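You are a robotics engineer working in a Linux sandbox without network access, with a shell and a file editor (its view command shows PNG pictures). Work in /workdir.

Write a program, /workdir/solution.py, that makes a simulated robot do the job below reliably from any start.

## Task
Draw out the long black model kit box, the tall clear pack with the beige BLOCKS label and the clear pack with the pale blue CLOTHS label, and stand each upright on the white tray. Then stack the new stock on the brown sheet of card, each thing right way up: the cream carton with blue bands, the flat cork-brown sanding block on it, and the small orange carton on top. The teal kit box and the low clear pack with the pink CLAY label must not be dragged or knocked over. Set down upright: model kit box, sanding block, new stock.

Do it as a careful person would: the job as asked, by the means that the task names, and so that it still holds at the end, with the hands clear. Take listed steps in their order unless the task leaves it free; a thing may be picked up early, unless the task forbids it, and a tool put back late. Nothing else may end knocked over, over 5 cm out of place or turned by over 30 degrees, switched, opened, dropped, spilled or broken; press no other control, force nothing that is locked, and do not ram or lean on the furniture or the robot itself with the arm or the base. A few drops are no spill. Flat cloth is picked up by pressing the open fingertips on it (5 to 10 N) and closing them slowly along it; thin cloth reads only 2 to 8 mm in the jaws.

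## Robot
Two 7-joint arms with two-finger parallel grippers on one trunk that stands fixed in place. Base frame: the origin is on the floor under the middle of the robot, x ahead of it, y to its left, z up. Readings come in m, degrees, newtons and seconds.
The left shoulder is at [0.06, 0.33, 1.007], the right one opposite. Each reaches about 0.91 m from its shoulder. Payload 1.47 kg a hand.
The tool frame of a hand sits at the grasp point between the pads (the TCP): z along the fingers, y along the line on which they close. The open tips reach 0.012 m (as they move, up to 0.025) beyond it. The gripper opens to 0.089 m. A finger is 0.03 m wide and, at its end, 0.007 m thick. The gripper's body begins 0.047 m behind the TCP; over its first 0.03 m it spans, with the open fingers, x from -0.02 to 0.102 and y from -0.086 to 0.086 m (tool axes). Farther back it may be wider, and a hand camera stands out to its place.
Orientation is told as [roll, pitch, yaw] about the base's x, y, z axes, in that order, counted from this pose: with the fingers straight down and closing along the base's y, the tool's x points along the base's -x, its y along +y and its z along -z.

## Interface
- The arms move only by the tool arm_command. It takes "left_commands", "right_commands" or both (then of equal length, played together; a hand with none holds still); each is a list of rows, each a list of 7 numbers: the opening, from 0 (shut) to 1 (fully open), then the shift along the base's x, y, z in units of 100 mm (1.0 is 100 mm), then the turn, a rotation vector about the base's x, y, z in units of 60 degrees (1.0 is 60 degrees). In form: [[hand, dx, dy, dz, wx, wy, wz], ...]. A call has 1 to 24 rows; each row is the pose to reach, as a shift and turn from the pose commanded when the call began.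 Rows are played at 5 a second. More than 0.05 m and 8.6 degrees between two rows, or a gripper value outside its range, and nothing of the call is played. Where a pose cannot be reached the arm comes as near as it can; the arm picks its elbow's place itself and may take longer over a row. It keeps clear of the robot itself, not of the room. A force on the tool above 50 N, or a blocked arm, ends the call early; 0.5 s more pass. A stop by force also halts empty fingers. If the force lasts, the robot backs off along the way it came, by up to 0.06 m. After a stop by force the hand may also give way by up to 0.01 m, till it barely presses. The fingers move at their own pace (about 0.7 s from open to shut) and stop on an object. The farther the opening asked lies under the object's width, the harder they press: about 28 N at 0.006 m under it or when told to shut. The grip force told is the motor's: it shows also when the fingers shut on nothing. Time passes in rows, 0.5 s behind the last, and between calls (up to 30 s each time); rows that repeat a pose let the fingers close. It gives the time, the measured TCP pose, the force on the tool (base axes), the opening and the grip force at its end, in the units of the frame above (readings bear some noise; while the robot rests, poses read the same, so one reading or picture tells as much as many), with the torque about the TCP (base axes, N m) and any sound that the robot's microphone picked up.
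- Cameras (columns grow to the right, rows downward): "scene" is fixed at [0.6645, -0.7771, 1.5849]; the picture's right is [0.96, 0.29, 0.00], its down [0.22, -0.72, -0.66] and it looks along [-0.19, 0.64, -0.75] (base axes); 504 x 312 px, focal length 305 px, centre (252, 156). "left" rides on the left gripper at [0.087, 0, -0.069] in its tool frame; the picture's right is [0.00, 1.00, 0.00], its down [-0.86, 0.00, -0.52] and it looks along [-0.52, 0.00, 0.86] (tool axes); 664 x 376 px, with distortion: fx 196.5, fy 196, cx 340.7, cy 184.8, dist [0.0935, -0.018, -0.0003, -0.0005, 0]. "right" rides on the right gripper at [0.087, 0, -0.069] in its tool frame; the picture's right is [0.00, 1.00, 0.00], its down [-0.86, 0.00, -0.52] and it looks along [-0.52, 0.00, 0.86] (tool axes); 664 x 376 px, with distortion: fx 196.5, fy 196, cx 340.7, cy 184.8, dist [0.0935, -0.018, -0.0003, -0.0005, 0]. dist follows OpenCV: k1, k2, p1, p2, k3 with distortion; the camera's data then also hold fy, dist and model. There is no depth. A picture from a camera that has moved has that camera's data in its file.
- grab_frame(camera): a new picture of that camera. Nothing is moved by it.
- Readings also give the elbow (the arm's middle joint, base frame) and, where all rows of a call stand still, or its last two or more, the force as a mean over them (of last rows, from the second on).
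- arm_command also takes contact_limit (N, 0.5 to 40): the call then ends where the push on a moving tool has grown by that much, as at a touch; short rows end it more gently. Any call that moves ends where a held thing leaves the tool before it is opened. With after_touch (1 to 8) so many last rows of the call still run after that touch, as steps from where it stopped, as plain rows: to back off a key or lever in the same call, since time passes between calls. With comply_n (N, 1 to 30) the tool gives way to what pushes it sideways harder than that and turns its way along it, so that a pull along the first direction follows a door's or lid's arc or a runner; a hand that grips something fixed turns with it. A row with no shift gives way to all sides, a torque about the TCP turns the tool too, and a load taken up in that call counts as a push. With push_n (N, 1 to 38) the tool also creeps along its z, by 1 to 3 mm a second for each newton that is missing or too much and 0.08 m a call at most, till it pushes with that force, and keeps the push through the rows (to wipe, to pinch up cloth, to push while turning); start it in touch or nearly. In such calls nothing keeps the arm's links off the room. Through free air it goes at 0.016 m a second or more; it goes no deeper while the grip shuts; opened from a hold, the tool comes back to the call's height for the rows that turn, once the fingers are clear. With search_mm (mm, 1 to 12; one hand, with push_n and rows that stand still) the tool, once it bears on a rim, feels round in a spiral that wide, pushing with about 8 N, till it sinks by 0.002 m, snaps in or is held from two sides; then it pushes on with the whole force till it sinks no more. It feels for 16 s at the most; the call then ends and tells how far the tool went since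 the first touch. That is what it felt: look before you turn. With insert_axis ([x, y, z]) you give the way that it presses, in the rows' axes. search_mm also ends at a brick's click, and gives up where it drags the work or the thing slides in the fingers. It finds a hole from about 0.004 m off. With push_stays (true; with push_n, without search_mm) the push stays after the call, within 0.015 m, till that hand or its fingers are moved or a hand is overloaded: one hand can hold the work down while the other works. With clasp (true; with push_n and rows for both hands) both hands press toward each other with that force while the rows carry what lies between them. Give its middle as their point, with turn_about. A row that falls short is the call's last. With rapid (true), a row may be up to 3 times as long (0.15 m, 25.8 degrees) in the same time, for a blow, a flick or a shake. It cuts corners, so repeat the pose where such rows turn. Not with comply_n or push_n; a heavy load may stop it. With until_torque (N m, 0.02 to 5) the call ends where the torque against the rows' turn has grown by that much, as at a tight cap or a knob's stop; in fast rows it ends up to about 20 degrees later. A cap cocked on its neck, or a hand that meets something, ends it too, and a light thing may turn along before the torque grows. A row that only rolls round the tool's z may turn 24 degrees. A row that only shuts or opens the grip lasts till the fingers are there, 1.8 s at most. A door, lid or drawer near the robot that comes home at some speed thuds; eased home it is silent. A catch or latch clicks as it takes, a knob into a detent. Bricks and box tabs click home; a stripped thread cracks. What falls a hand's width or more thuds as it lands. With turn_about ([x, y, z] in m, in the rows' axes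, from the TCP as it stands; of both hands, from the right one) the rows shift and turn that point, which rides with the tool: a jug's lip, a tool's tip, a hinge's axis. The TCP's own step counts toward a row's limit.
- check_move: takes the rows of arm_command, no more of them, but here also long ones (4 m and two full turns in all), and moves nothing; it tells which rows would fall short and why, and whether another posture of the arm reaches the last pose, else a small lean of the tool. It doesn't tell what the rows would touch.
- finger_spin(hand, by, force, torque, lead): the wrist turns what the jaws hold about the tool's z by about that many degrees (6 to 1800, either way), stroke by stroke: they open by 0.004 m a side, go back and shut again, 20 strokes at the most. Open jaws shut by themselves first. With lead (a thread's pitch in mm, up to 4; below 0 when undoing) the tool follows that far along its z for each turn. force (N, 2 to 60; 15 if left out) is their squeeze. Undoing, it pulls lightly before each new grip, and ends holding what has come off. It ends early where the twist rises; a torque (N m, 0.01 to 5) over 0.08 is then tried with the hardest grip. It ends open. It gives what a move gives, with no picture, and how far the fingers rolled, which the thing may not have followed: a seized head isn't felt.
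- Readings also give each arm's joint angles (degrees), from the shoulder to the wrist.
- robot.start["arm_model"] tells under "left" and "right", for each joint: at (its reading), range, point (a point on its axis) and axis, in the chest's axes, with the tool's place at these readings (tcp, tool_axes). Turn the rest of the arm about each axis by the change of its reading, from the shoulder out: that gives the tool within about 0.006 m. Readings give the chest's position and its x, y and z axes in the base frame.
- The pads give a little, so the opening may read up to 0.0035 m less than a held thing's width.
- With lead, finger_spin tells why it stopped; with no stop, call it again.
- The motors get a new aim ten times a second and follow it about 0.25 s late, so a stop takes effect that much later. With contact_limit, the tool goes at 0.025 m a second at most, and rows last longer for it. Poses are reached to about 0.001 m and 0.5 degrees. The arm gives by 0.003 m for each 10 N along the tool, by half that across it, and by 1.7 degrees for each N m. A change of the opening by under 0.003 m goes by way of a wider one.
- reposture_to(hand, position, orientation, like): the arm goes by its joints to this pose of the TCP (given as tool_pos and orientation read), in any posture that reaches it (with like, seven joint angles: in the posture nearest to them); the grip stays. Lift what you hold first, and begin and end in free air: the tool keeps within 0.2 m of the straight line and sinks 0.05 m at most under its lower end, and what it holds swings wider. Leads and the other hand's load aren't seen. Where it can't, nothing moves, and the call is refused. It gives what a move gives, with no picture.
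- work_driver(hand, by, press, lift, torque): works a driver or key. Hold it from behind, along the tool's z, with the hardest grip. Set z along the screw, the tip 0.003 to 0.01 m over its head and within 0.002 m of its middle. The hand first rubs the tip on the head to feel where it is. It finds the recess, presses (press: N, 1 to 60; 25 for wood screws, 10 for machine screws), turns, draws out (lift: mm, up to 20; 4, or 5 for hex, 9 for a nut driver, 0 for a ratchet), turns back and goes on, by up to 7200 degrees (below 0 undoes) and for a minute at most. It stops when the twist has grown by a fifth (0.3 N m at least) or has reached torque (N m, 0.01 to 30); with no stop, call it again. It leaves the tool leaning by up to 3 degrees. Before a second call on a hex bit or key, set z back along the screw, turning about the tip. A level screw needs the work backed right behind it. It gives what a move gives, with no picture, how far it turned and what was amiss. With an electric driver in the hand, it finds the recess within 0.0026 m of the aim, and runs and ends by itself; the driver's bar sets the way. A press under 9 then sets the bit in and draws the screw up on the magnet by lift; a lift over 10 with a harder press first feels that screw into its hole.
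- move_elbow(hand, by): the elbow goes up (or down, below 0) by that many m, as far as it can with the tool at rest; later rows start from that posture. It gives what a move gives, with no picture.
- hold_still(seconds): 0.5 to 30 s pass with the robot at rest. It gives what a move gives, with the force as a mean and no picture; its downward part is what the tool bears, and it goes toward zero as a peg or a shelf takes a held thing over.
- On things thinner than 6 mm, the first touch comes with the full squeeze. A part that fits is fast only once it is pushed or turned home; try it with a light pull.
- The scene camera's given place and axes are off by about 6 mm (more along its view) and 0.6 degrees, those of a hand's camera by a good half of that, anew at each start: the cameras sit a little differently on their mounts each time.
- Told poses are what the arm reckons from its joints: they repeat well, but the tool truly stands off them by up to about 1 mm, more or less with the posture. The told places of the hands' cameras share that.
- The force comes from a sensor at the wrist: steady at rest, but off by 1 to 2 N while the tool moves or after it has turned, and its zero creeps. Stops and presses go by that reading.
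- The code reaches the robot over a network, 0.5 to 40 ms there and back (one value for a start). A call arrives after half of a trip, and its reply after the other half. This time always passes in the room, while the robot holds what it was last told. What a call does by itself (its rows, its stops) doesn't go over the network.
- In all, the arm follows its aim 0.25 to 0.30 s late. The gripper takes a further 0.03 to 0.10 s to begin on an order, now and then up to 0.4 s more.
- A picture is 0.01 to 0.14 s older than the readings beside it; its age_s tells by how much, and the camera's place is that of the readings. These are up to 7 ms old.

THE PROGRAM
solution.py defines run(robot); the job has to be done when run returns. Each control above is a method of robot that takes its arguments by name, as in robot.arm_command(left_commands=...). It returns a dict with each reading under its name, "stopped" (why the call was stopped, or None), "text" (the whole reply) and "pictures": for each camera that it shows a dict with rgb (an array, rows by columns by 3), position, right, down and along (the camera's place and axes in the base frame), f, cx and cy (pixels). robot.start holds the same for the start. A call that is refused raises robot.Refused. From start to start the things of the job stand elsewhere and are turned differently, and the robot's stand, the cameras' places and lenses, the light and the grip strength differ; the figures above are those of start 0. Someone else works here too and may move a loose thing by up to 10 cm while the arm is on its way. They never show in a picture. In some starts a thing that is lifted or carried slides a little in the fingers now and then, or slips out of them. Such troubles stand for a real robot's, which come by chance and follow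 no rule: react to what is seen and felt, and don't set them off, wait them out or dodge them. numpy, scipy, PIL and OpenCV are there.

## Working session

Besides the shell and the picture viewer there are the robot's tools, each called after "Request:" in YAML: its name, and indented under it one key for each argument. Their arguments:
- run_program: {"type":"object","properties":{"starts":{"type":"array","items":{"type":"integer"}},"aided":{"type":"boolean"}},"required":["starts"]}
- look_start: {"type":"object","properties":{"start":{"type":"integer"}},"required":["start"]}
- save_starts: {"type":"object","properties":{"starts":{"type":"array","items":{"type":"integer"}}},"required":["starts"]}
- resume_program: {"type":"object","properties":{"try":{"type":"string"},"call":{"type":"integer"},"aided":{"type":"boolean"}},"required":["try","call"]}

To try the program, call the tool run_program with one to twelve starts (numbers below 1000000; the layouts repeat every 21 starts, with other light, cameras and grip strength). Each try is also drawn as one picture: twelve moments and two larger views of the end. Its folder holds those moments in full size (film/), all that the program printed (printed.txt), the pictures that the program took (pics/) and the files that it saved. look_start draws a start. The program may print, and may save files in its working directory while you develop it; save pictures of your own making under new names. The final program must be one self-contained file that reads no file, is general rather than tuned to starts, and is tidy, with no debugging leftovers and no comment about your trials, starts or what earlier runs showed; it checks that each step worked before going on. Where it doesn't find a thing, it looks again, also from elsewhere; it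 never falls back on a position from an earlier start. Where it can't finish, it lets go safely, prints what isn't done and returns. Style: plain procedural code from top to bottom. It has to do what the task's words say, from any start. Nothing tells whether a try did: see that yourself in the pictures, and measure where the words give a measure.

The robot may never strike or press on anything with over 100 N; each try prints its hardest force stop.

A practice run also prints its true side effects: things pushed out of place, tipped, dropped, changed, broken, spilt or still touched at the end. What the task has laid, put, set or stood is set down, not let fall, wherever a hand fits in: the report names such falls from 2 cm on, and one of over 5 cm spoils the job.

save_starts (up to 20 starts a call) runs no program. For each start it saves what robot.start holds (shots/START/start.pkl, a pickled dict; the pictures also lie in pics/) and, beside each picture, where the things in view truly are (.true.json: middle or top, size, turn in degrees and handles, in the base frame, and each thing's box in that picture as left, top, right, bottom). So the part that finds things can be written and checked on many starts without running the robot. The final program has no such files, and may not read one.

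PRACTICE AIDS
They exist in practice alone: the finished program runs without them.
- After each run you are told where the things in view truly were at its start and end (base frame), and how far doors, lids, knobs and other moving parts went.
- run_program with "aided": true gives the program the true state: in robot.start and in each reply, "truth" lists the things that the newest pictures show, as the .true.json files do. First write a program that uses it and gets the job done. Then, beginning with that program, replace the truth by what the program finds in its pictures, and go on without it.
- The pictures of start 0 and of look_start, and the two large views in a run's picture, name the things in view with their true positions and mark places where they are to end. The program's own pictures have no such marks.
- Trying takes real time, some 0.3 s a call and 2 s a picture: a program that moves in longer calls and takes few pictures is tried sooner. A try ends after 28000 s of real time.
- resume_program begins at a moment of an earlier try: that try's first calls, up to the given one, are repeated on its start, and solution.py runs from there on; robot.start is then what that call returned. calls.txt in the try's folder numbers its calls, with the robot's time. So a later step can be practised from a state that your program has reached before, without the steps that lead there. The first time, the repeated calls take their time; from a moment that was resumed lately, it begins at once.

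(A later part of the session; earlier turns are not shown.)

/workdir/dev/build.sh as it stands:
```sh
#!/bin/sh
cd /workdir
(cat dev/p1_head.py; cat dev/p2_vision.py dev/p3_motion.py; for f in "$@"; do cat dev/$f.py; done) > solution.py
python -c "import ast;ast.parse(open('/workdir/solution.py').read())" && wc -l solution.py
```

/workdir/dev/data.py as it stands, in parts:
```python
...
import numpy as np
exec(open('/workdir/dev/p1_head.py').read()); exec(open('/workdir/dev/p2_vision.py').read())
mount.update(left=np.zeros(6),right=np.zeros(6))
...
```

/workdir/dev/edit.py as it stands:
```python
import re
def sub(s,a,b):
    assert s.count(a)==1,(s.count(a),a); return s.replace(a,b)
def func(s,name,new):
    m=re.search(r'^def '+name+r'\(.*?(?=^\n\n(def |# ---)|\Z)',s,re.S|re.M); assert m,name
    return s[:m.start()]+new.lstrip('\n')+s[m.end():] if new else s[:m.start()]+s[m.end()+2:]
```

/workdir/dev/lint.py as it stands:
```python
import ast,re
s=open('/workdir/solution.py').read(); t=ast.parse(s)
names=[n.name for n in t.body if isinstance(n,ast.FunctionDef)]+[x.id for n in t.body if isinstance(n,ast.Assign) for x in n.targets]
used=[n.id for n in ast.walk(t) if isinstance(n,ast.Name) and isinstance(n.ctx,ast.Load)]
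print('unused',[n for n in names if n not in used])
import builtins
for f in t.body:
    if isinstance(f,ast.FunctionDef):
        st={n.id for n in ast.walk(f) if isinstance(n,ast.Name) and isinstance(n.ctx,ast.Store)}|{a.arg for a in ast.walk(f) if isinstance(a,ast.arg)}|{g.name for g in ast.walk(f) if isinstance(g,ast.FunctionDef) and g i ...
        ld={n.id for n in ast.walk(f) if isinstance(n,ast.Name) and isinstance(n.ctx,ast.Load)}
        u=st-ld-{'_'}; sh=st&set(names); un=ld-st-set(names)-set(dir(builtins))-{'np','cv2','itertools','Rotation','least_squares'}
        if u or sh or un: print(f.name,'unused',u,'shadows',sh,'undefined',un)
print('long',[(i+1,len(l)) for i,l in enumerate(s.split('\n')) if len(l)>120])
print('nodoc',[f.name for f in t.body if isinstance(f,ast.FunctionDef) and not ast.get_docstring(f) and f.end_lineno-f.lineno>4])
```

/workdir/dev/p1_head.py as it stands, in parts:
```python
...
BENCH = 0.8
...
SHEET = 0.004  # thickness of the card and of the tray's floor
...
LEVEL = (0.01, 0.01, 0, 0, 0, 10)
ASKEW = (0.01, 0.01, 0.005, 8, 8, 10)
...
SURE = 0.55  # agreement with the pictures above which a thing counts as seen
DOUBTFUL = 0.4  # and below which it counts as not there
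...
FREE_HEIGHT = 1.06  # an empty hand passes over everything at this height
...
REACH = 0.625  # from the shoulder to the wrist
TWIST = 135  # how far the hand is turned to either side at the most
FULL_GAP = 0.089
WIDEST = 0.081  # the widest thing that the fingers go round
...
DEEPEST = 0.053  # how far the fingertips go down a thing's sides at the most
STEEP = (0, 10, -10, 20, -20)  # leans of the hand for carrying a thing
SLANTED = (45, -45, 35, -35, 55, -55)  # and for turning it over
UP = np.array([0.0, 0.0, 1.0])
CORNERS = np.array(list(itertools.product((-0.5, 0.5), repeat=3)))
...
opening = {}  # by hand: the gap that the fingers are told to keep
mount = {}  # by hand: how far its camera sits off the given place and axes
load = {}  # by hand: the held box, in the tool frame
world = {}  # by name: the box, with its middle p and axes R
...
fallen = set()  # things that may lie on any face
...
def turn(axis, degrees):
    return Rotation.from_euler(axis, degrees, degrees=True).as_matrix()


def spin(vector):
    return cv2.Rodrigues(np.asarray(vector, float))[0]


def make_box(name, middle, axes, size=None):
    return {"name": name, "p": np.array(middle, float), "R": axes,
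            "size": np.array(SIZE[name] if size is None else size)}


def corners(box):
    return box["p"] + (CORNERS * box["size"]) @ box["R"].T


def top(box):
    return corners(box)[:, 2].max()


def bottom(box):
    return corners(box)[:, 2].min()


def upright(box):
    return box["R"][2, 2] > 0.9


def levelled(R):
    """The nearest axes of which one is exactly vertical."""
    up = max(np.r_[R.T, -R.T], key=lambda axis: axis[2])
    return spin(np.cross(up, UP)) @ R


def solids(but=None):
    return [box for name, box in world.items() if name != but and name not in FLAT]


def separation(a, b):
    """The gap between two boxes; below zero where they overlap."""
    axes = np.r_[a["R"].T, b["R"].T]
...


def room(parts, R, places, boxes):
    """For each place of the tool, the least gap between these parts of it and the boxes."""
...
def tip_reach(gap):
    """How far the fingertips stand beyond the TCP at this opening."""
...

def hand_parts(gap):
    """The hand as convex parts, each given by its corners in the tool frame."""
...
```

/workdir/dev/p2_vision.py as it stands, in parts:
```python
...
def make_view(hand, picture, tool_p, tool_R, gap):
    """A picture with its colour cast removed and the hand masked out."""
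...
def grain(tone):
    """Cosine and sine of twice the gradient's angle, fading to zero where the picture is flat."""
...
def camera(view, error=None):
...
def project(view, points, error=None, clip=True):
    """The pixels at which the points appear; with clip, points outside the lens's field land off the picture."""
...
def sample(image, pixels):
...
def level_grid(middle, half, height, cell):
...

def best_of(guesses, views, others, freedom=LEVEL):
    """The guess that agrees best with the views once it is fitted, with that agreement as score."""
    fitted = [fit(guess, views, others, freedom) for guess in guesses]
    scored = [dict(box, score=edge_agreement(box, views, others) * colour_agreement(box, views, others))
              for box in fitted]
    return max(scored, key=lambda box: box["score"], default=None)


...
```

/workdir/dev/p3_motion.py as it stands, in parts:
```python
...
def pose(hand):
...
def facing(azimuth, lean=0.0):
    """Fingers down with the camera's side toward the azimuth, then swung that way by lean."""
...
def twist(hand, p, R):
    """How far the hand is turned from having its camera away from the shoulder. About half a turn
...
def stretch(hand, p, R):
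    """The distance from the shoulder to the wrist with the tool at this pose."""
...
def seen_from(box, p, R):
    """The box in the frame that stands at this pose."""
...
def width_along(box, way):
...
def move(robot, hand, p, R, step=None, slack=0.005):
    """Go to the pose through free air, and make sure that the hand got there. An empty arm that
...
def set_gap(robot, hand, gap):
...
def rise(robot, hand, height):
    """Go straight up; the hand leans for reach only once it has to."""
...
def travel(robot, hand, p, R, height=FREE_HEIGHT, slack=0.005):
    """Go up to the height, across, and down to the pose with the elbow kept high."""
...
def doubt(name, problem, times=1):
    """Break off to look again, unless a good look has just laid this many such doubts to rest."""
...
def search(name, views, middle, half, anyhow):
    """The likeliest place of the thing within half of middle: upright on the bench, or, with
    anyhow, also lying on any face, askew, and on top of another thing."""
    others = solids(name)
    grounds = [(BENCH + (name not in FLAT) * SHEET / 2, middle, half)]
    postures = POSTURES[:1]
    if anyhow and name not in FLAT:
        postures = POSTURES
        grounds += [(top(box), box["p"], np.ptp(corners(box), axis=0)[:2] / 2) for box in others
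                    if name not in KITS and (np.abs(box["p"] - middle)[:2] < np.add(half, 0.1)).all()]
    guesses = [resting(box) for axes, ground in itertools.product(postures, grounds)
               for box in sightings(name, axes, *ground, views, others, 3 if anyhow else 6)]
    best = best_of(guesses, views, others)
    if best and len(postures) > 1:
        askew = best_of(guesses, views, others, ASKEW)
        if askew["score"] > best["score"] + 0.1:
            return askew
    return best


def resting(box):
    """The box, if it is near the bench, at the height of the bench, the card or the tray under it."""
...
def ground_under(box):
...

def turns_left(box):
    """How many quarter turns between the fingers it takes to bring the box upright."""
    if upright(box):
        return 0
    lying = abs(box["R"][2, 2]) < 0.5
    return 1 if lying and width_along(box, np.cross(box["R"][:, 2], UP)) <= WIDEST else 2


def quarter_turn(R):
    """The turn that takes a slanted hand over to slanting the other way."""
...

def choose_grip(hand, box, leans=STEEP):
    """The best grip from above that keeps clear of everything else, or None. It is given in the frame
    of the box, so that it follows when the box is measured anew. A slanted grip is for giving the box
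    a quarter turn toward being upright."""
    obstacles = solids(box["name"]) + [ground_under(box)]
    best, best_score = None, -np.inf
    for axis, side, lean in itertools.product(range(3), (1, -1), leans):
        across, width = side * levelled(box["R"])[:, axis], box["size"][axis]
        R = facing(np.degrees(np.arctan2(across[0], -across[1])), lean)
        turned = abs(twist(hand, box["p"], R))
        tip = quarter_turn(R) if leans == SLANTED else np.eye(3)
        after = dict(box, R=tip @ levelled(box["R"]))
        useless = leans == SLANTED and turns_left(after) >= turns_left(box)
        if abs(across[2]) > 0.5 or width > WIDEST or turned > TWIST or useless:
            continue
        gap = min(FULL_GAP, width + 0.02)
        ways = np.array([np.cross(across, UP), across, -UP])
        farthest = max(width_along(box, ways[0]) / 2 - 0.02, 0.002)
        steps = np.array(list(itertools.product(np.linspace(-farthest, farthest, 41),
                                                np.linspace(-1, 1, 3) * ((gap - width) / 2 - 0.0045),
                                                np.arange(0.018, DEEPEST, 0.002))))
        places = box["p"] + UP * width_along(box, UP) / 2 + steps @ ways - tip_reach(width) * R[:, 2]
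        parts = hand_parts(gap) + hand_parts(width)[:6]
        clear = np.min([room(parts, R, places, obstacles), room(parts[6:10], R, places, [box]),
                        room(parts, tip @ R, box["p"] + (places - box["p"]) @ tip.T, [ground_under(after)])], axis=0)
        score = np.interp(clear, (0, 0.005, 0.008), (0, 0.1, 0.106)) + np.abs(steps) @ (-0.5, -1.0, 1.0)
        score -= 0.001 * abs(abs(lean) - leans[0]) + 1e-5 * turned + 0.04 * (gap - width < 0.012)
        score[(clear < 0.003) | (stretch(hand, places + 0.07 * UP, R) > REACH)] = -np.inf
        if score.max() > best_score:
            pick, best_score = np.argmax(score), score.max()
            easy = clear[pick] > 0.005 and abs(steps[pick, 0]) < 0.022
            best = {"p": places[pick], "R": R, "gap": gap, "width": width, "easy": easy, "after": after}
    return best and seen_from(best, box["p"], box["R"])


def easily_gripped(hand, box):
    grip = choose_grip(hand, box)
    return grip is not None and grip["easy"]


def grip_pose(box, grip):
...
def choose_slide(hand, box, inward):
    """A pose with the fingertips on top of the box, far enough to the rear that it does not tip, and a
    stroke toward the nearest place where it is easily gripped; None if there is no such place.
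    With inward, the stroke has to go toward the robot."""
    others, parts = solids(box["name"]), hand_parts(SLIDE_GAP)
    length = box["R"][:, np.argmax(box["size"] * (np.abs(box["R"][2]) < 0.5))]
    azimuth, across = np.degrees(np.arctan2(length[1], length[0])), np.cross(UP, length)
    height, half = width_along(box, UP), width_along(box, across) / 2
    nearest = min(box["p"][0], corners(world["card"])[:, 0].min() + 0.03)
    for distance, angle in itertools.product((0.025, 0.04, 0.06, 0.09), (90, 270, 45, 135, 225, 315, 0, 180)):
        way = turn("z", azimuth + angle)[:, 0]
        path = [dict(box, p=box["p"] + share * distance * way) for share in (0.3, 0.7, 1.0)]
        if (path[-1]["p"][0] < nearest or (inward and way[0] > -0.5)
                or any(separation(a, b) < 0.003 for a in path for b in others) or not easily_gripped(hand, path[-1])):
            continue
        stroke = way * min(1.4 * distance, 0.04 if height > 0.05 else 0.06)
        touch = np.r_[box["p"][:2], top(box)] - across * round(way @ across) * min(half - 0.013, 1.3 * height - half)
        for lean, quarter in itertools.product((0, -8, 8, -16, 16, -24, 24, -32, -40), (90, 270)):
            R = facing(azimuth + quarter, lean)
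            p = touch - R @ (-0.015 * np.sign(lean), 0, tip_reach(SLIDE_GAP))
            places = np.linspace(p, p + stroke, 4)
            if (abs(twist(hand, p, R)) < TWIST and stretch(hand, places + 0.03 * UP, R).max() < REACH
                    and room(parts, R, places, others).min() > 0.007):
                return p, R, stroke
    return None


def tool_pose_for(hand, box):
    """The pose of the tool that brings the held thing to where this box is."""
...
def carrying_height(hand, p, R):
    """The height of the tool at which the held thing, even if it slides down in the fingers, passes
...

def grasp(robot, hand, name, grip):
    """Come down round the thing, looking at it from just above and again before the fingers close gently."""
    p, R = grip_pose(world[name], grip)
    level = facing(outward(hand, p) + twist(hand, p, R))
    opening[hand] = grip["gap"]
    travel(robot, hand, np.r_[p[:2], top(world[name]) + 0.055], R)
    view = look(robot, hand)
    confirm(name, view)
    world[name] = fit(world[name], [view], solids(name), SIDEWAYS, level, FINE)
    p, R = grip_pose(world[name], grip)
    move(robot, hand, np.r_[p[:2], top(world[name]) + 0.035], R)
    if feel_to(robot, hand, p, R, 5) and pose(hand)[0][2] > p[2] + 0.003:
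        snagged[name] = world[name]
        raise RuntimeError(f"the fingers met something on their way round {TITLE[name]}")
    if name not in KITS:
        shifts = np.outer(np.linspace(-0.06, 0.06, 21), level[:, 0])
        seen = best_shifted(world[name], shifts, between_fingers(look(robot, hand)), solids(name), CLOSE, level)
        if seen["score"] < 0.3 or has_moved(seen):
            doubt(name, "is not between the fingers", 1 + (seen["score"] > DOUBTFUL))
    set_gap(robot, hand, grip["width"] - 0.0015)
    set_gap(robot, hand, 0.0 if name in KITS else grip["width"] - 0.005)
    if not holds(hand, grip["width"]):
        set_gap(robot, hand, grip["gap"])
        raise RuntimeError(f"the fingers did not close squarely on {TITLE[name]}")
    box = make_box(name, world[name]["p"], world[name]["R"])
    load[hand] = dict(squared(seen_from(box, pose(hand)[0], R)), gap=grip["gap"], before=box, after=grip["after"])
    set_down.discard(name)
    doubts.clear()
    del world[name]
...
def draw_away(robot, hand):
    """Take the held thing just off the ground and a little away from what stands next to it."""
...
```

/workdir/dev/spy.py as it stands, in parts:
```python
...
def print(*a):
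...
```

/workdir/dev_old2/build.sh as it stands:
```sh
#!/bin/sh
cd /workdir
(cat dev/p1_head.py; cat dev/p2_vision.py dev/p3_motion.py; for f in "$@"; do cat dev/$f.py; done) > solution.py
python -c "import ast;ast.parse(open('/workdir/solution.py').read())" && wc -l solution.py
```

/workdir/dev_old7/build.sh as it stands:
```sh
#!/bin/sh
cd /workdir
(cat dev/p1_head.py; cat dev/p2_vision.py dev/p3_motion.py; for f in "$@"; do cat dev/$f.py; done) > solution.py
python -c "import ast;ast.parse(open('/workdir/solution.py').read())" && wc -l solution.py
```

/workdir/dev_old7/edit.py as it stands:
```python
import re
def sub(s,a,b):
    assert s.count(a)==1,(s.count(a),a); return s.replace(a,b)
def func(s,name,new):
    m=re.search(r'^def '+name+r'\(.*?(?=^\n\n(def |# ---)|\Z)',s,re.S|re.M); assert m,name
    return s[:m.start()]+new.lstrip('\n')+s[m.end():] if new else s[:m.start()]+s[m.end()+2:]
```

Request:
run_program:
  starts: [330]
  aided: true

```text
start 330: the program ran to its end; ended at 300 s after 167 calls; force stops 0; side effects: none; picture: runs/037_start330/film.png
truly, at the start (base frame, m): model kit box middle [0.47, 0.022, 0.892], turned -90.0 degrees; drying tray middle [0.51, -0.311, 0.806], turned 0.0 degrees; sanding block pack middle [0.455, -0.046, 0.859], turned -90.0 degrees; cloth pack middle [0.465, -0.106, 0.844], turned -90.0 degrees; putty box middle [0.465, 0.392, 0.838], turned -172.0 degrees; cardboard sheet middle [0.5, 0.0, 0.802], turned 0.0 degrees; sanding block middle [0.563, 0.213, 0.815], turned -165.0 degrees; sanding sponge pack middle [0.443, 0.484, 0.822], turned 103.0 degrees; model kit box middle [0.53, 0.105, 0.894], turned -90.0 degrees; clay pack middle [0.47, -0.165, 0.823], turned 0.0 degrees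; cockpit print middle [0.74, -0.03, 0.918], turned -90.0 degrees; turret print middle [0.74, 0.032, 0.921], turned -90.0 degrees; loaded build plate middle [0.74, 0.0, 0.856], turned -90.0 degrees; printed cockpit middle [0.72, 0.21, 0.814], turned -70.0 degrees; printed turret middle [0.72, 0.29, 0.817], turned -70.0 degrees; steel parts tray middle [0.72, 0.25, 0.81], turned -88.0 degrees
truly, at the end (base frame, m): model kit box middle [0.509, -0.375, 0.892], turned -90.0 degrees; drying tray middle [0.51, -0.311, 0.806], turned 0.0 degrees; sanding block pack middle [0.58, -0.242, 0.859], turned -90.0 degrees; cloth pack middle [0.44, -0.239, 0.844], turned -90.0 degrees; putty box middle [0.464, -0.04, 0.842], turned 180.0 degrees; cardboard sheet middle [0.5, 0.0, 0.802], turned 0.0 degrees; sanding block middle [0.464, -0.04, 0.895], turned 179.0 degrees; sanding sponge pack middle [0.464, -0.04, 0.932], turned 90.0 degrees; model kit box middle [0.53, 0.105, 0.894], turned -90.0 degrees; clay pack middle [0.47, -0.165, 0.823], turned 0.0 degrees; support raft middle [0.4, -0.55, 0.812], turned -90.0 degrees; printed hull middle [0.5, -0.6, 0.815], turned -90.0 degrees; masking tape middle [0.64, -0.575, 0.809], turned -90.0 degrees
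truly, parts that move: curing chamber door turns from 0 (shut) to 115 (open) degrees: 0 at the start, 0 to 0 on the way, 0 at the end; kitchen scale tare button slides from 0 (shut) to 2 (open) mm: -0 at the start, -0 to -0 on the way, -0 at the end
The job is done.
EV cork~30mm@slide_clear cork | calls 167 real 632
```

```bash
cd /workdir && cat > solution.py <<'EOF'
def run(robot):
    r = robot.start
    print([r.get(k) for k in ("right_tool_pos", "right_orientation", "right_ft_force", "right_finger_gap", "stopped")])
EOF
grep -n -A32 'advance cloths' runs/037_start330/log.txt | cut -c1-170 | grep -v ' V \| shot '
```

```text
133:advance cloths
134-      G cloths ([0.0, 0.0, 0.028], [0.0, 0.0, -1.0], np.float64(0.08), np.float64(0.06))
135- grasp cloths
136-    70 142.8 r [0.5793, -0.2413, 1.0597] [0.1, 0.0, 179.7] F [0.0, 0.3, -0.2] [-0.05, 0.0, 0.01] g 0.0797 0.0 
137-    71 144.5 r [0.4637, -0.1067, 1.0591] [0.1, 0.1, 179.8] F [-0.2, -0.3, 0.1] [0.05, -0.03, 0.0] g 0.0797 0.0 
138-    72 146.0 r [0.4642, -0.1072, 0.9397] [0.1, 0.0, 179.8] F [-0.5, 0.3, -0.4] [-0.05, -0.07, 0.0] g 0.0797 0.0 
142-    74 147.4 r [0.4637, -0.1074, 0.9183] [0.0, 0.0, 179.8] F [0.0, 0.3, -0.5] [-0.04, 0.0, 0.0] g 0.0797 0.0 
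143-    75 150.6 r [0.4644, -0.1072, 0.8729] [0.0, 0.0, 179.8] F [-0.2, 0.1, 0.3] [-0.02, -0.03, 0.0] g 0.0797 0.1 
146-    77 151.7 r [0.4644, -0.107, 0.8734] [-0.2, -0.1, 179.8] F [0.1, -0.7, 0.8] [0.09, -0.03, -0.01] g 0.0601 3.7 
147-    78 152.6 r [0.4643, -0.107, 0.8734] [-0.3, -0.1, 179.9] F [-0.1, -0.4, 0.5] [0.07, -0.01, 0.0] g 0.0601 15.6 
148-      P [0.439, -0.24, 0.844] [1.0, 0.0, 0.0] load ([-0.0, 0.0, 29.0], [0.0, 0.0, -1.0])
149- put_down tray
150-    79 154.2 r [0.464, -0.0933, 0.8813] [-0.2, -0.1, 179.9] F [-0.5, -0.3, -1.0] [0.04, -0.08, 0.0] g 0.0601 16.2 
151-      T cloths [0.464, -0.093, 0.852] 0.0 0 inhand [0.0, -0.0, 29.0] est [-0.0, 0.0, 29.0]
152-    80 156.3 r [0.464, -0.0931, 1.0398] [-0.2, -0.1, 179.8] F [0.0, -0.1, -1.1] [0.01, 0.0, -0.01] g 0.0601 15.9 
153-      T cloths [0.464, -0.093, 1.01] 0.0 0 inhand [0.0, 0.0, 30.0] est [-0.0, 0.0, 29.0]
154-    81 158.3 r [0.4385, -0.24, 1.0397] [-0.2, -0.1, -179.7] F [-0.2, 0.2, -1.1] [-0.03, -0.04, 0.01] g 0.0601 16.1 
155-      T cloths [0.439, -0.24, 1.01] 0.0 0 inhand [1.0, 0.0, 30.0] est [-0.0, 0.0, 29.0]
161-    83 162.1 r [0.4396, -0.2405, 0.9265] [0.2, 0.0, 179.8] F [0.2, 0.3, -1.2] [-0.05, 0.03, 0.01] g 0.0601 15.2 
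162-      T cloths [0.44, -0.241, 0.897] 0.0 1 inhand [0.0, 0.0, 30.0] est [-0.0, 0.0, 29.0]
163-  lower
164-    84 165.6 r [0.4391, -0.2395, 0.8734] [0.0, 0.0, -179.8] F [-0.4, -1.1, 0.5] [0.12, -0.02, 0.01] g 0.0601 15.2 stopped in row 15 (right hand): the force on the too
165-      T cloths [0.44, -0.24, 0.844] 0.0 0 inhand [1.0, 1.0, 29.0] est [-0.0, 0.0, 29.0]
```

Request:
resume_program:
  try: "036_start330"
  call: 75

```text
start 330: the program ran to its end; ended at 155 s after 0 calls; force stops 0; side effects: none; picture: runs/038_start330/film.png
truly, at the start (base frame, m): model kit box middle [0.47, 0.022, 0.892], turned -90.0 degrees; drying tray middle [0.51, -0.311, 0.806], turned 0.0 degrees; sanding block pack middle [0.455, -0.046, 0.859], turned -90.0 degrees; cloth pack middle [0.465, -0.106, 0.844], turned -90.0 degrees; putty box middle [0.465, 0.392, 0.838], turned -172.0 degrees; cardboard sheet middle [0.5, 0.0, 0.802], turned 0.0 degrees; sanding block middle [0.563, 0.213, 0.815], turned -165.0 degrees; sanding sponge pack middle [0.443, 0.484, 0.822], turned 103.0 degrees; model kit box middle [0.53, 0.105, 0.894], turned -90.0 degrees; clay pack middle [0.47, -0.165, 0.823], turned 0.0 degrees; cockpit print middle [0.74, -0.03, 0.918], turned -90.0 degrees; turret print middle [0.74, 0.032, 0.921], turned -90.0 degrees; loaded build plate middle [0.74, 0.0, 0.856], turned -90.0 degrees; printed cockpit middle [0.72, 0.21, 0.814], turned -70.0 degrees; printed turret middle [0.72, 0.29, 0.817], turned -70.0 degrees; steel parts tray middle [0.72, 0.25, 0.81], turned -88.0 degrees
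truly, at the end (base frame, m): model kit box middle [0.51, -0.376, 0.892], turned -90.0 degrees; drying tray middle [0.51, -0.311, 0.806], turned 0.0 degrees; sanding block pack middle [0.581, -0.24, 0.859], turned -90.0 degrees; cloth pack middle [0.465, -0.108, 0.844], turned -90.0 degrees; putty box middle [0.465, 0.392, 0.838], turned -172.0 degrees; cardboard sheet middle [0.5, 0.0, 0.802], turned 0.0 degrees; sanding block middle [0.563, 0.213, 0.815], turned -165.0 degrees; sanding sponge pack middle [0.443, 0.484, 0.822], turned 103.0 degrees; model kit box middle [0.53, 0.105, 0.894], turned -90.0 degrees; clay pack middle [0.47, -0.166, 0.823], turned 0.0 degrees; cockpit print middle [0.74, -0.03, 0.918], turned -90.0 degrees; loaded build plate middle [0.74, 0.0, 0.856], turned -90.0 degrees; turret print middle [0.74, 0.032, 0.921], turned -90.0 degrees; printed cockpit middle [0.72, 0.21, 0.814], turned -70.0 degrees; steel parts tray middle [0.72, 0.25, 0.81], turned -88.0 degrees
truly, parts that move: curing chamber door turns from 0 (shut) to 115 (open) degrees: 0 at the start, 0 to 0 on the way, 0 at the end; kitchen scale tare button slides from 0 (shut) to 2 (open) mm: -0 at the start, -0 to -0 on the way, -0 at the end
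[[0.4637, -0.1103, 0.8724], [0.0, -0.2, 179.6], [-0.1, 0.1, 0.1], 0.0797, None]
```

Request:
resume_program:
  try: "036_start330"
  call: 79

```text
start 330: the program ran to its end; ended at 158 s after 0 calls; force stops 0; side effects: blue pack is still touched; picture: runs/039_start330/film.png
truly, at the start (base frame, m): model kit box middle [0.47, 0.022, 0.892], turned -90.0 degrees; drying tray middle [0.51, -0.311, 0.806], turned 0.0 degrees; sanding block pack middle [0.455, -0.046, 0.859], turned -90.0 degrees; cloth pack middle [0.465, -0.106, 0.844], turned -90.0 degrees; putty box middle [0.465, 0.392, 0.838], turned -172.0 degrees; cardboard sheet middle [0.5, 0.0, 0.802], turned 0.0 degrees; sanding block middle [0.563, 0.213, 0.815], turned -165.0 degrees; sanding sponge pack middle [0.443, 0.484, 0.822], turned 103.0 degrees; model kit box middle [0.53, 0.105, 0.894], turned -90.0 degrees; clay pack middle [0.47, -0.165, 0.823], turned 0.0 degrees; cockpit print middle [0.74, -0.03, 0.918], turned -90.0 degrees; turret print middle [0.74, 0.032, 0.921], turned -90.0 degrees; loaded build plate middle [0.74, 0.0, 0.856], turned -90.0 degrees; printed cockpit middle [0.72, 0.21, 0.814], turned -70.0 degrees; printed turret middle [0.72, 0.29, 0.817], turned -70.0 degrees; steel parts tray middle [0.72, 0.25, 0.81], turned -88.0 degrees
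truly, at the end (base frame, m): model kit box middle [0.51, -0.376, 0.892], turned -90.0 degrees; drying tray middle [0.51, -0.311, 0.806], turned 0.0 degrees; sanding block pack middle [0.581, -0.24, 0.859], turned -90.0 degrees; cloth pack middle [0.465, -0.092, 0.852], turned -90.0 degrees; putty box middle [0.465, 0.392, 0.838], turned -172.0 degrees; cardboard sheet middle [0.5, 0.0, 0.802], turned 0.0 degrees; sanding block middle [0.563, 0.213, 0.815], turned -165.0 degrees; sanding sponge pack middle [0.443, 0.484, 0.822], turned 103.0 degrees; model kit box middle [0.53, 0.105, 0.894], turned -90.0 degrees; clay pack middle [0.469, -0.169, 0.823], turned 0.0 degrees; cockpit print middle [0.74, -0.03, 0.918], turned -90.0 degrees; loaded build plate middle [0.74, 0.0, 0.856], turned -90.0 degrees; turret print middle [0.74, 0.032, 0.921], turned -90.0 degrees; printed cockpit middle [0.72, 0.21, 0.814], turned -70.0 degrees; steel parts tray middle [0.72, 0.25, 0.81], turned -88.0 degrees
[[0.4639, -0.0919, 0.8804], [0.3, 0.1, 179.6], [0.2, 0.3, -1.2], 0.0601, None]
```

```bash
cd /workdir && cat > /tmp/e.py <<'EOF'
exec(open('dev/edit.py').read())
s=open('dev/p2_vision.py').read()
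s=sub(s,'''def best_of(guesses, views, others, freedom=LEVEL):''','''def rough_agreement(box, places, view):
    """For each place of the box, roughly how well the view shows edges where it would have them."""
    ends = np.array([pair for pair in itertools.combinations(CORNERS, 2) if np.abs(pair[0] - pair[1]).sum() == 1])
    points = np.linspace(ends[:, 0], ends[:, 1], 7, axis=1)[:, 1::2] * box["size"]
    pixels = project(view, places[:, None, None] + points @ box["R"].T)
    eyes = (camera(view)[0] - places) @ box["R"]
    faces = (4 * eyes[:, None] * ends.mean(1) > box["size"]).sum(-1)
    x, y = np.moveaxis(pixels[:, :, -1] - pixels[:, :, 0], -1, 0)
    cosine, sine = np.moveaxis(sample(view["grain"], pixels).mean(2), -1, 0)
    agree = (cosine * (y * y - x * x) - sine * 2 * x * y) / (x * x + y * y + 25)
    return (agree * np.choose(faces, (0, 1, 0.5))).sum(1)


def leanings(name, middle, half, views, others):
    """The likeliest poses within half of middle in which the thing stands on an edge and leans on another thing."""
    blurred = [dict(view, grain=grain(cv2.GaussianBlur(view["tone"], (0, 0), 1.5)) * view["free"][..., None])
               for view in views]
    found = []
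    for edge, tilt, yaw in itertools.product(range(3), range(15, 80, 10), range(0, 360, 10)):
        box = make_box(name, np.zeros(3), turn("xz", (tilt, yaw)) @ np.roll(np.eye(3), edge, 0))
        places = level_grid(middle, half, BENCH + SHEET / 2 - bottom(box), 0.005).reshape(-1, 3)
        gaps = room([CORNERS * box["size"]], box["R"], places, others)
        places = places[(gaps > -0.006) & (gaps < 0.004)]
        if len(places):
            scores = sum(rough_agreement(box, places, view) for view in blurred)
            found.append(dict(box, p=places[np.argmax(scores)], score=scores.max()))
    return sorted(found, key=lambda box: -box["score"])[:30]


def best_of(guesses, views, others, freedom=LEVEL):''')
open('dev/p2_vision.py','w').write(s)
EOF
python /tmp/e.py; cat > dev/tlean.py <<'EOF'
import sys,json,time
exec(''.join(open(f'/workdir/dev/{n}.py').read() for n in('p1_head','p2_vision','p3_motion')))
mount['right']=np.zeros(6)
for n,p in dict(teal=(.58,.105,.894),black=(.56,-.376,.892),cloths=(.515,-.106,.844),clay=(.52,-.165,.823),card=(.55,0,.802),tray=(.56,-.311,.806),cream=(.492,.284,.838)).items(): world[n]=make_box(n,p,np.eye(3))
fallen.add('blocks')
C=np.array([[0,1,0],[-.857,0,-.515],[-.515,0,.857]])
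out=[]
for fs in (('080','082','084'),('102','105','107')):
    views=[]
    for f in fs:
        pic=json.load(open(f'/workdir/runs/036_start327/pics/{f}_right.json')); pic['rgb']=cv2.imread(f'/workdir/runs/036_start327/pics/{f}_right.png')[...,::-1].copy()
        R=np.array([pic[k] for k in('right','down','along')]).T@C; p=np.array(pic['position'])-R@(.087,0,-.069)
        views.append(make_view('right',pic,p,R,.075)); views[-1]['raw']=pic['rgb']
    t=time.time(); g=leanings('blocks',np.array([.505,-.04,.8]),(.2,.2),views,solids()); print(time.time()-t)
    for b in g[:10]:
        f=best_of([b],views,solids(),ASKEW); print(round(b['score'],1),b['p'].round(3),b['R'][2].round(2),'->',round(f['score'],2),f['p'].round(3),f['R'][2].round(2))
    f=best_of(g,views,solids(),ASKEW); print(time.time()-t,f)
    for v in views:
        c=project(v,corners(f))
        for i,j in itertools.combinations(range(8),2):
            if abs(CORNERS[i]-CORNERS[j]).sum()==1: cv2.line(v['raw'],tuple(c[i].round().astype(int)),tuple(c[j].round().astype(int)),(0,255,0),1)
        x,y=np.maximum(c.mean(0).astype(int)-90,0); out.append(cv2.resize(v['raw'][y:y+180,x:x+180],(220,220)))
cv2.imwrite('/workdir/v/lean.png',np.concatenate(out,1)[...,::-1])
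EOF
python dev/tlean.py
```

```text
9.049378871917725
12.7 [0.505 0.005 0.863] [0.   0.57 0.82] -> 0.86 [0.505 0.004 0.868] [-0.01  0.55  0.83]
12.2 [0.505 0.005 0.863] [0.   0.42 0.91] -> 0.86 [0.505 0.004 0.868] [-0.01  0.55  0.83]
12.2 [0.505 0.005 0.863] [-0.    0.42  0.91] -> 0.86 [0.505 0.004 0.868] [-0.01  0.55  0.83]
11.4 [0.505 0.    0.863] [0.   0.57 0.82] -> 0.85 [0.506 0.004 0.867] [-0.02  0.56  0.83]
9.7 [0.51  0.015 0.862] [0.   0.26 0.97] -> 0.53 [0.507 0.013 0.864] [0.03 0.28 0.96]
9.7 [0.505 0.01  0.862] [0.   0.26 0.97] -> 0.65 [0.505 0.007 0.866] [0.01 0.44 0.9 ]
8.7 [0.505 0.    0.86 ] [-0.    0.71  0.71] -> 0.85 [0.506 0.004 0.867] [-0.02  0.56  0.83]
8.7 [ 0.505 -0.005  0.86 ] [0.   0.71 0.71] -> 0.43 [ 0.505 -0.001  0.863] [0.02 0.67 0.75]
8.6 [0.485 0.005 0.844] [0.42 0.91 0.  ] -> 0.36 [0.488 0.003 0.843] [0.51 0.86 0.02]
8.2 [0.49  0.005 0.847] [0.57 0.82 0.  ] -> 0.36 [0.488 0.003 0.841] [0.55 0.83 0.04]
9.949743509292603 {'name': 'blocks', 'p': array([0.5052202 , 0.00421353, 0.86784623]), 'R': array([[-0.96728356, -0.21752612,  0.13055609],
       [ 0.25341671, -0.80423987,  0.53756692],
       [-0.01193643,  0.55306475,  0.83305276]]), 'size': array([0.08 , 0.055, 0.11 ]), 'score': np.float64(0.8592682013247851)}
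10.863639116287231
11.8 [0.505 0.005 0.863] [0.   0.57 0.82] -> 0.78 [0.506 0.004 0.867] [0.01 0.55 0.84]
11.5 [0.505 0.005 0.863] [-0.    0.42  0.91] -> 0.79 [0.506 0.004 0.867] [0.   0.54 0.84]
11.4 [0.505 0.005 0.863] [0.   0.42 0.91] -> 0.79 [0.506 0.004 0.867] [0.01 0.54 0.84]
10.3 [0.505 0.01  0.862] [0.   0.26 0.97] -> 0.53 [0.506 0.01  0.863] [0.02 0.34 0.94]
9.9 [0.505 0.    0.863] [0.   0.57 0.82] -> 0.79 [0.506 0.004 0.867] [0.   0.55 0.84]
9.3 [0.49  0.005 0.844] [0.42 0.91 0.  ] -> 0.31 [0.49  0.002 0.841] [0.48 0.88 0.07]
8.6 [0.505 0.    0.86 ] [0.   0.71 0.71] -> 0.79 [0.506 0.004 0.867] [0.01 0.55 0.84]
8.5 [0.51  0.015 0.862] [0.   0.26 0.97] -> 0.42 [0.507 0.016 0.858] [0.03 0.2  0.98]
8.1 [0.49  0.005 0.847] [0.57 0.82 0.  ] -> 0.26 [0.491 0.002 0.848] [0.6  0.8  0.05]
8.1 [0.51  0.005 0.856] [0.   0.82 0.57] -> 0.29 [0.507 0.002 0.853] [-0.15  0.79  0.59]
12.054544925689697 {'name': 'blocks', 'p': array([0.50585952, 0.00398635, 0.86697132]), 'R': array([[-0.97211475, -0.19349617,  0.13248451],
       [ 0.23445858, -0.81327638,  0.53255113],
       [ 0.00469992,  0.54876293,  0.8359648 ]]), 'size': array([0.08 , 0.055, 0.11 ]), 'score': np.float64(0.7893337884699827)}
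```

View /workdir/v/lean.png

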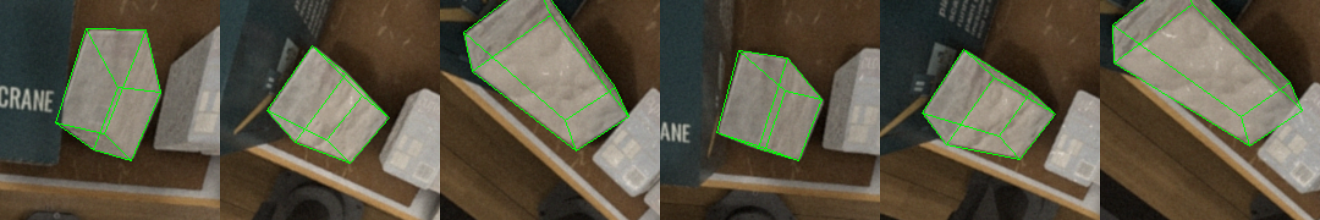

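```bash
cd /workdir && cat > /tmp/e.py <<'EOF'
exec(open('dev/edit.py').read())
s=open('dev/p1_head.py').read()
s=sub(s,'''def levelled(R):''','''def tilted(box):
    return np.abs(box["R"][2]).max() < 0.97


def levelled(R):''')
s=sub(s,'''    return spin(np.cross(up, UP)) @ R
''','''    return Rotation.from_quat(np.r_[np.cross(up, UP), 1 + up[2]]).as_matrix() @ R
''')
open('dev/p1_head.py','w').write(s)

s=open('dev/p3_motion.py').read()
s=sub(s,'''anyhow, also lying on any face, askew, and on top of another thing."""''','''anyhow, also lying on any face, askew, and on top of or leaning on another thing."""''')
s=sub(s,'''    if best and len(postures) > 1:
        askew = best_of(guesses, views, others, ASKEW)
        if askew["score"] > best["score"] + 0.1:
            return askew
    return best
''','''    if len(postures) > 1:
        score = best["score"] if best else 0.0
        if score < SURE + 0.15:
            guesses += leanings(name, middle, half, views, others)
        askew = best_of(guesses, views, others, ASKEW)
        if askew and askew["score"] > score + 0.1:
            return askew
    return best
''')
s=func(s,'turns_left','''
def turns_left(box):
    """How many quarter turns between the fingers it takes to bring the box upright."""
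    up = levelled(box["R"])[:, 2]
    if up[2] > 0.5:
        return 0
    return 1 if up[2] > -0.5 and width_along(box, np.cross(up, UP)) <= WIDEST else 2
''')
s=func(s,'choose_grip','''
def choose_grip(hand, box, leans=STEEP):
    """The best grip from above that keeps clear of everything else, or None. It is given in the frame
    of the box, so that it follows when the box is measured anew. A slanted grip is for giving the box
    a quarter turn toward being upright."""
    obstacles = solids(box["name"]) + [ground_under(box)]
    best, best_score = None, -np.inf
    for axis, side, lean in itertools.product(range(3), (1, -1), leans):
        across, width = side * box["R"][:, axis], box["size"][axis]
        if abs(across[2]) > 0.72 or width > WIDEST:
            continue
        azimuth, roll = np.degrees([np.arctan2(across[0], -across[1]), -np.arcsin(across[2])])
        R = facing(azimuth) @ turn("yx", (lean, roll))
        after = dict(box, R=levelled(quarter_turn(R) @ box["R"] if leans == SLANTED else box["R"]))
        tip, turned = after["R"] @ box["R"].T, abs(twist(hand, box["p"], R))
        useless = leans == SLANTED and turns_left(after) >= turns_left(box)
        if useless or turned > TWIST or max(R[2, 2], (tip @ R)[2, 2]) > -0.5:
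            continue
        gap = min(FULL_GAP, width + 0.02)
        sides = np.delete(box["R"].T, axis, 0)
        up = max(np.r_[sides, -sides], key=lambda way: way[2])
        ways, height = np.array([np.cross(across, up), across, -up]), width_along(box, up)
        farthest = max(width_along(box, ways[0]) / 2 - 0.02, 0.002)
        steps = np.array(list(itertools.product(np.linspace(-farthest, farthest, 41),
                                                np.linspace(-1, 1, 3) * ((gap - width) / 2 - 0.0045),
                                                np.arange(0.018, min(DEEPEST, height), 0.002))))
        places = box["p"] + up * height / 2 + steps @ ways - tip_reach(width) * R[:, 2]
        parts = hand_parts(gap) + hand_parts(width)[:6]
        clear = np.min([room(parts, R, places, obstacles), room(parts[6:10], R, places, [box]),
                        room(parts, tip @ R, box["p"] + (places - box["p"]) @ tip.T, [ground_under(after)])], axis=0)
        for lift in (0.03, 0.06, 0.1) if abs(roll) > 5 else ():
            clear = np.minimum(clear, room(parts[:10], R, places + lift * way_up(R), obstacles))
        score = np.interp(clear, (0, 0.005, 0.008), (0, 0.1, 0.106)) + np.abs(steps) @ (-0.5, -1.0, 1.0)
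        score -= 0.001 * (abs(abs(lean) - leans[0]) + abs(roll)) + 1e-5 * turned + 0.04 * (gap - width < 0.012)
        score[(clear < 0.003) | (stretch(hand, places + 0.07 * UP, R) > REACH)] = -np.inf
        if score.max() > best_score:
            pick, best_score = np.argmax(score), score.max()
            easy = tilted(box) or (clear[pick] > 0.005 and abs(steps[pick, 0]) < 0.022)
            best = {"p": places[pick], "R": R, "gap": gap, "width": width, "easy": easy, "after": after}
    return best and seen_from(best, box["p"], box["R"])
''')
s=sub(s,'''def choose_grip(hand''','''def way_up(R):
    """The steepest way up along the pads, for each unit of height."""
    way = UP - R[2, 1] * R[:, 1]
    return way / way[2]


def choose_grip(hand''')
s=sub(s,'''    length = box["R"][:, np.argmax(box["size"] * (np.abs(box["R"][2]) < 0.5))]
''','''    crest = corners(box)[corners(box)[:, 2] > top(box) - 0.008]
    length = box["R"][:, np.argmax(np.ptp(crest @ box["R"], axis=0))]
''')
s=sub(s,'''    height, half = width_along(box, UP), width_along(box, across) / 2
''','''    height, half = width_along(box, UP), np.ptp(crest @ across) / 2
    rear = max(min(half - 0.013, 1.3 * height - half), 0)
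''')
s=sub(s,'''        touch = np.r_[box["p"][:2], top(box)] - across * round(way @ across) * min(half - 0.013, 1.3 * height - half)
''','''        touch = crest.mean(0) - across * round(way @ across) * rear
''')
s=sub(s,'''    travel(robot, hand, np.r_[p[:2], top(world[name]) + 0.055], R)
''','''    travel(robot, hand, p + way_up(R) * (top(world[name]) + 0.055 - p[2]), R)
''')
s=sub(s,'''    move(robot, hand, np.r_[p[:2], top(world[name]) + 0.035], R)
''','''    move(robot, hand, p + way_up(R) * (top(world[name]) + 0.035 - p[2]), R)
''')
s=sub(s,'''            doubt(name, "is not between the fingers", 1 + (seen["score"] > DOUBTFUL))
''','''            doubt(name, "is not between the fingers", 1 + (seen["score"] > DOUBTFUL))
        spare_neighbours(robot, hand, name, R)
''')
s=sub(s,'''def grasp(robot''','''def spare_neighbours(robot, hand, name, R):
    """Shift the open hand so that the closing fingers take the thing away from a near neighbour, not into it."""
    p = pose(hand)[0]
    places = p + np.outer((0, -0.003, 0.003), R[:, 1])
    parts = hand_parts(opening[hand]) + [corners(seen_from(world[name], p, R))]
    gaps = np.minimum(room(parts, R, places, solids(name)), 0.008)
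    if gaps.max() > gaps[0] + 0.0005:
        move(robot, hand, places[np.argmax(gaps)], R)


def grasp(robot''')
open('dev/p3_motion.py','w').write(s)
EOF
python /tmp/e.py && dev/build.sh && python dev/lint.py && cat > dev/x_lean.py <<'EOF'

_rng=np.random.default_rng(); _todo=set(_rng.choice(['blocks','cloths'],1))|set(_rng.choice(['cream','cork','orange'],2,replace=False))
_deliver=deliver
def deliver(robot,hand,name):
    if name not in _todo: return _deliver(robot,hand,name)
    _todo.discard(name); old=load[hand]['before']; c=world['card']['p']
    for _ in range(3000):
        edge,tilt,yaw=int(_rng.integers(3)),_rng.uniform(15,75),_rng.uniform(0,360)
        Rb=turn('xz',(tilt,yaw))@np.roll(np.eye(3),edge,0)@turn('z',180*_rng.integers(2))
        box=make_box(name,np.zeros(3),Rb); p,R=tool_pose_for(hand,box)
        if R[2,2]>-.55 or abs(R[2,1])>.72: continue
        pl=level_grid((c[0]-.02,old['p'][1]),(.06,.12),BENCH+.002-bottom(box),.003).reshape(-1,3)
        g=room([CORNERS*box['size']],Rb,pl,solids()); cs=corners(box); foot=cs[np.argsort(cs[:,2])[:2]].mean(0)
        if np.hypot(*foot[:2])<.006: continue
        ax=np.cross(foot,UP); Q=spin(ax/np.linalg.norm(ax)*.1)
        g2=room([CORNERS*box['size']],Q@Rb,pl+foot-Q@foot,solids())
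        ok=(g>.001)&(g<.003)&(g2<g-.003)&(stretch(hand,pl+p+.1*UP,R)<REACH)
        for l in(0,.04,.08): ok&=room(hand_parts(load[hand]['gap']),R,pl+p+l*way_up(R),solids()+[ground_under(old)])>.004
        if ok.any():
            box['p']=pl[_rng.choice(np.flatnonzero(ok))]
            if abs(twist(hand,box['p'],R))<120: break
    else: return _deliver(robot,hand,name)
    box=resting(box); p,R=tool_pose_for(hand,box); draw_away(robot,hand); h=carrying_height(hand,p,R)
    travel(robot,hand,np.r_[p[:2],h],R,h); move(robot,hand,p+.001*UP,R); set_gap(robot,hand,load.pop(hand)['gap'])
    move(robot,hand,p+.08*way_up(R),R,.015); rise(robot,hand,FREE_HEIGHT); move(robot,hand,np.r_[p[:2],FREE_HEIGHT],facing(0))
    fallen.add(name); _ev.append(f"LEAN:{name}:e{edge}:{_T[name]['tilt']}:{min(solids(),key=lambda b:separation(b,box))['name']}")
    raise RuntimeError('leaned')
EOF
dev/build.sh spy x_resume
```

```text
1429 solution.py
unused ['run']
work unused set() shadows set() undefined {'trouble'}
run unused set() shadows set() undefined {'trouble'}
long []
nodoc ['look']
1516 solution.py
```

Request:
resume_program:
  try: "036_start327"
  call: 63
  aided: true

```text
start 327: the program ran to its end; ended at 444 s after 155 calls; force stops 0; side effects: none; picture: runs/040_start327/film.png
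truly, at the start (base frame, m): model kit box middle [0.52, 0.022, 0.892], turned -90.0 degrees; drying tray middle [0.56, -0.311, 0.806], turned 0.0 degrees; sanding block pack middle [0.505, -0.046, 0.859], turned -90.0 degrees; cloth pack middle [0.515, -0.106, 0.844], turned -90.0 degrees; putty box middle [0.492, 0.284, 0.838], turned 175.0 degrees; cardboard sheet middle [0.55, 0.0, 0.802], turned 0.0 degrees; sanding block middle [0.624, 0.375, 0.815], turned 125.0 degrees; sanding sponge pack middle [0.504, 0.447, 0.822], turned 37.0 degrees; model kit box middle [0.58, 0.105, 0.894], turned -90.0 degrees; clay pack middle [0.52, -0.165, 0.823], turned 0.0 degrees; cockpit print middle [0.79, -0.03, 0.918], turned -90.0 degrees; loaded build plate middle [0.79, 0.0, 0.856], turned -90.0 degrees; turret print middle [0.79, 0.032, 0.921], turned -90.0 degrees; support raft middle [0.45, -0.55, 0.812], turned -90.0 degrees
truly, at the end (base frame, m): model kit box middle [0.56, -0.376, 0.892], turned -90.0 degrees; drying tray middle [0.56, -0.311, 0.806], turned 0.0 degrees; sanding block pack middle [0.631, -0.251, 0.859], turned 90.0 degrees; cloth pack middle [0.488, -0.241, 0.844], turned -90.0 degrees; putty box middle [0.515, -0.038, 0.842], turned 180.0 degrees; cardboard sheet middle [0.55, 0.0, 0.802], turned 0.0 degrees; sanding block middle [0.516, -0.038, 0.895], turned 180.0 degrees; sanding sponge pack middle [0.516, -0.038, 0.932], turned 89.0 degrees; model kit box middle [0.58, 0.105, 0.894], turned -90.0 degrees; clay pack middle [0.52, -0.165, 0.823], turned 0.0 degrees; support raft middle [0.45, -0.55, 0.812], turned -90.0 degrees; printed hull middle [0.55, -0.6, 0.815], turned -90.0 degrees
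truly, parts that move: curing chamber door turns from 0 (shut) to 115 (open) degrees: 0 at the start, 0 to 0 on the way, 0 at the end; kitchen scale tare button slides from 0 (shut) to 2 (open) mm: -0 at the start, -0 to -0 on the way, -0 at the end
The job is done.
EV slide:orange:6 | calls 155 real 538
```

```bash
cd /workdir && awk '/advance blocks/{f=1} /advance cloths/{f=0} f' runs/040_start327/log.txt | grep -v ' shot \| W review\|sought_near [ct]' | cut -c1-150 | head -48; dev/build.sh spy x_lean
```

```text
advance blocks
      G blocks None
      G blocks ([-0.0, 0.018, 0.042], [0.0, -0.81, -0.59], 0.089, np.float64(0.08))
 grasp blocks
    27 233.8 r [0.5024, 0.0091, 1.0595] [-0.1, 19.8, -104.1] F [0.7, 2.4, 0.7] [-0.38, 0.08, -0.01] g 0.0888 0.2 
    28 235.1 r [0.502, 0.0095, 0.9802] [-0.7, 20.2, -104.3] F [0.6, 2.4, 0.8] [-0.4, 0.08, 0.0] g 0.0888 0.0 
      V sought_near blocks blocks 0.87 [2, 1, -1] -0.7
    30 236.4 r [0.5026, 0.01, 0.9611] [-0.3, 19.8, -104.2] F [0.5, 2.2, 1.0] [-0.38, 0.07, -0.01] g 0.0888 0.0 
    31 239.9 r [0.5024, 0.0101, 0.9092] [-0.4, 19.8, -104.2] F [-0.1, 0.0, 0.0] [0.0, -0.02, 0.0] g 0.0888 0.1 
      V best_shifted blocks 0.9 [2, 0, 0] -0.1
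    33 241.1 r [0.5052, 0.0091, 0.9093] [-0.2, 20.5, -103.6] F [-0.5, 0.4, -0.1] [-0.01, -0.02, -0.02] g 0.0888 0.1 
    34 242.7 r [0.5054, 0.0092, 0.9094] [-0.1, 20.5, -103.6] F [-0.3, 0.2, 2.2] [0.0, -0.02, 0.01] g 0.08 5.8 
      T blocks [0.503, 0.0, 0.865] -13.0 37
    35 243.6 r [0.5053, 0.0091, 0.9095] [-0.1, 20.5, -103.6] F [0.4, 0.6, 0.4] [-0.02, 0.02, 0.01] g 0.08 15.5 
 set_aside
      R [0.591, -0.0, 0.859] [[-0.99, -0.11, -0.0], [0.11, -0.99, -0.0], [0.0, -0.0, 1.0]]
  put_down
    36 245.6 r [0.5048, 0.0016, 0.9166] [-0.1, 20.5, -103.6] F [0.1, 0.2, -1.3] [-0.01, 0.01, 0.0] g 0.08 16.0 
      T blocks [0.503, -0.007, 0.872] -13.0 37 inhand [-24.0, 0.0, 39.0] est [-24.0, -0.0, 39.0]
    37 247.5 r [0.505, 0.0014, 1.0444] [-0.1, 20.5, -103.6] F [-0.2, 0.1, -1.4] [0.01, -0.03, -0.02] g 0.08 16.1 
      T blocks [0.503, -0.008, 0.999] -13.0 37 inhand [-25.0, 0.0, 39.0] est [-24.0, -0.0, 39.0]
    38 249.8 r [0.5932, -0.0178, 1.0446] [-0.4, 53.9, -84.4] F [0.9, 2.2, -0.5] [-0.33, 0.06, 0.17] g 0.08 16.5 
      T blocks [0.591, -0.001, 1.002] 6.0 3 inhand [-24.0, -0.0, 39.0] est [-24.0, -0.0, 39.0]
    39 251.3 r [0.5924, -0.0185, 0.9541] [0.3, 54.0, -83.6] F [0.9, 2.4, -0.8] [-0.3, 0.05, 0.15] g 0.08 16.2 
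      T blocks [0.591, -0.002, 0.909] 6.0 4 inhand [-27.0, 0.0, 40.0] est [-24.0, -0.0, 39.0]
   lower
    40 254.8 r [0.594, -0.0187, 0.906] [0.1, 54.2, -83.9] F [0.3, 0.0, -0.1] [0.05, 0.06, 0.02] g 0.08 15.8 stopped in row 15 (right hand): the force 
      T blocks [0.592, -0.002, 0.861] 6.0 4 inhand [-27.0, -0.0, 40.0] est [-24.0, -0.0, 39.0]
    41 255.8 r [0.5941, -0.0182, 0.9059] [0.0, 54.3, -83.9] F [0.0, -0.2, 0.7] [0.03, 0.06, -0.01] g 0.08 16.4 stopped in row 3 (right hand): the forc
   release
    42 256.7 r [0.5941, -0.0182, 0.9059] [0.0, 54.3, -83.9] F [0.0, -0.3, 0.0] [0.02, 0.0, 0.0] g 0.0888 0.1 
      T blocks [0.593, -0.005, 0.859] 6.0 0
    43 258.4 r [0.5935, -0.0183, 0.9691] [0.1, 54.2, -83.9] F [-0.3, 0.1, -0.1] [0.0, -0.02, -0.03] g 0.0888 0.1 
   review
    44 259.8 r [0.5938, -0.0189, 1.06] [0.1, 54.2, -83.9] F [-0.2, 0.0, 0.0] [0.0, -0.02, -0.02] g 0.0888 0.1 
    45 263.9 r [0.4551, 0.1027, 1.0703] [-0.3, 18.1, -174.9] F [-1.2, -4.2, -1.1] [0.64, -0.19, 0.19] g 0.0888 0.1 
    47 265.5 r [0.5462, -0.0219, 1.0695] [0.2, 18.0, -155.0] F [-1.2, -4.2, -1.4] [0.65, -0.21, 0.14] g 0.0888 0.0 
    49 267.1 r [0.5817, -0.171, 1.0703] [0.0, 18.0, -134.8] F [-1.0, -3.8, -0.2] [0.56, -0.12, 0.08] g 0.0888 0.0 
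      V sought_near blocks blocks 0.91 [1, -1, 0] 0.0
advance blocks
      G blocks ([0.0, 0.0, 0.018], [-0.0, 0.0, -1.0], 0.089, np.float64(0.08))
 grasp blocks
    51 274.4 r [0.5943, -0.0055, 1.0597] [-2.6, -1.4, 95.9] F [-1.8, -2.8, -0.5] [0.44, -0.25, -0.02] g 0.0888 0.0 
    52 275.7 r [0.5938, -0.0072, 0.9685] [0.0, 0.0, 95.9] F [-2.0, -2.9, -0.7] [0.46, -0.27, -0.02] g 0.0888 0.0 
      V sought_near blocks blocks 0.89 [0, -1, 0] 0.2
    54 276.8 r [0.5926, -0.0062, 0.9492] [-0.2, 0.0, 96.0] F [-1.9, -2.9, -0.5] [0.47, -0.27, -0.01] g 0.0888 0.0 
    55 281.3 r [0.5931, -0.0068, 0.8773] [-0.2, 0.0, 96.0] F [0.0, 0.1, 0.2] [-0.02, 0.0, 0.0] g 0.0888 0.1 
      V best_shifted blocks 0.69 [0, 0, 0] 0.7
1535 solution.py
```

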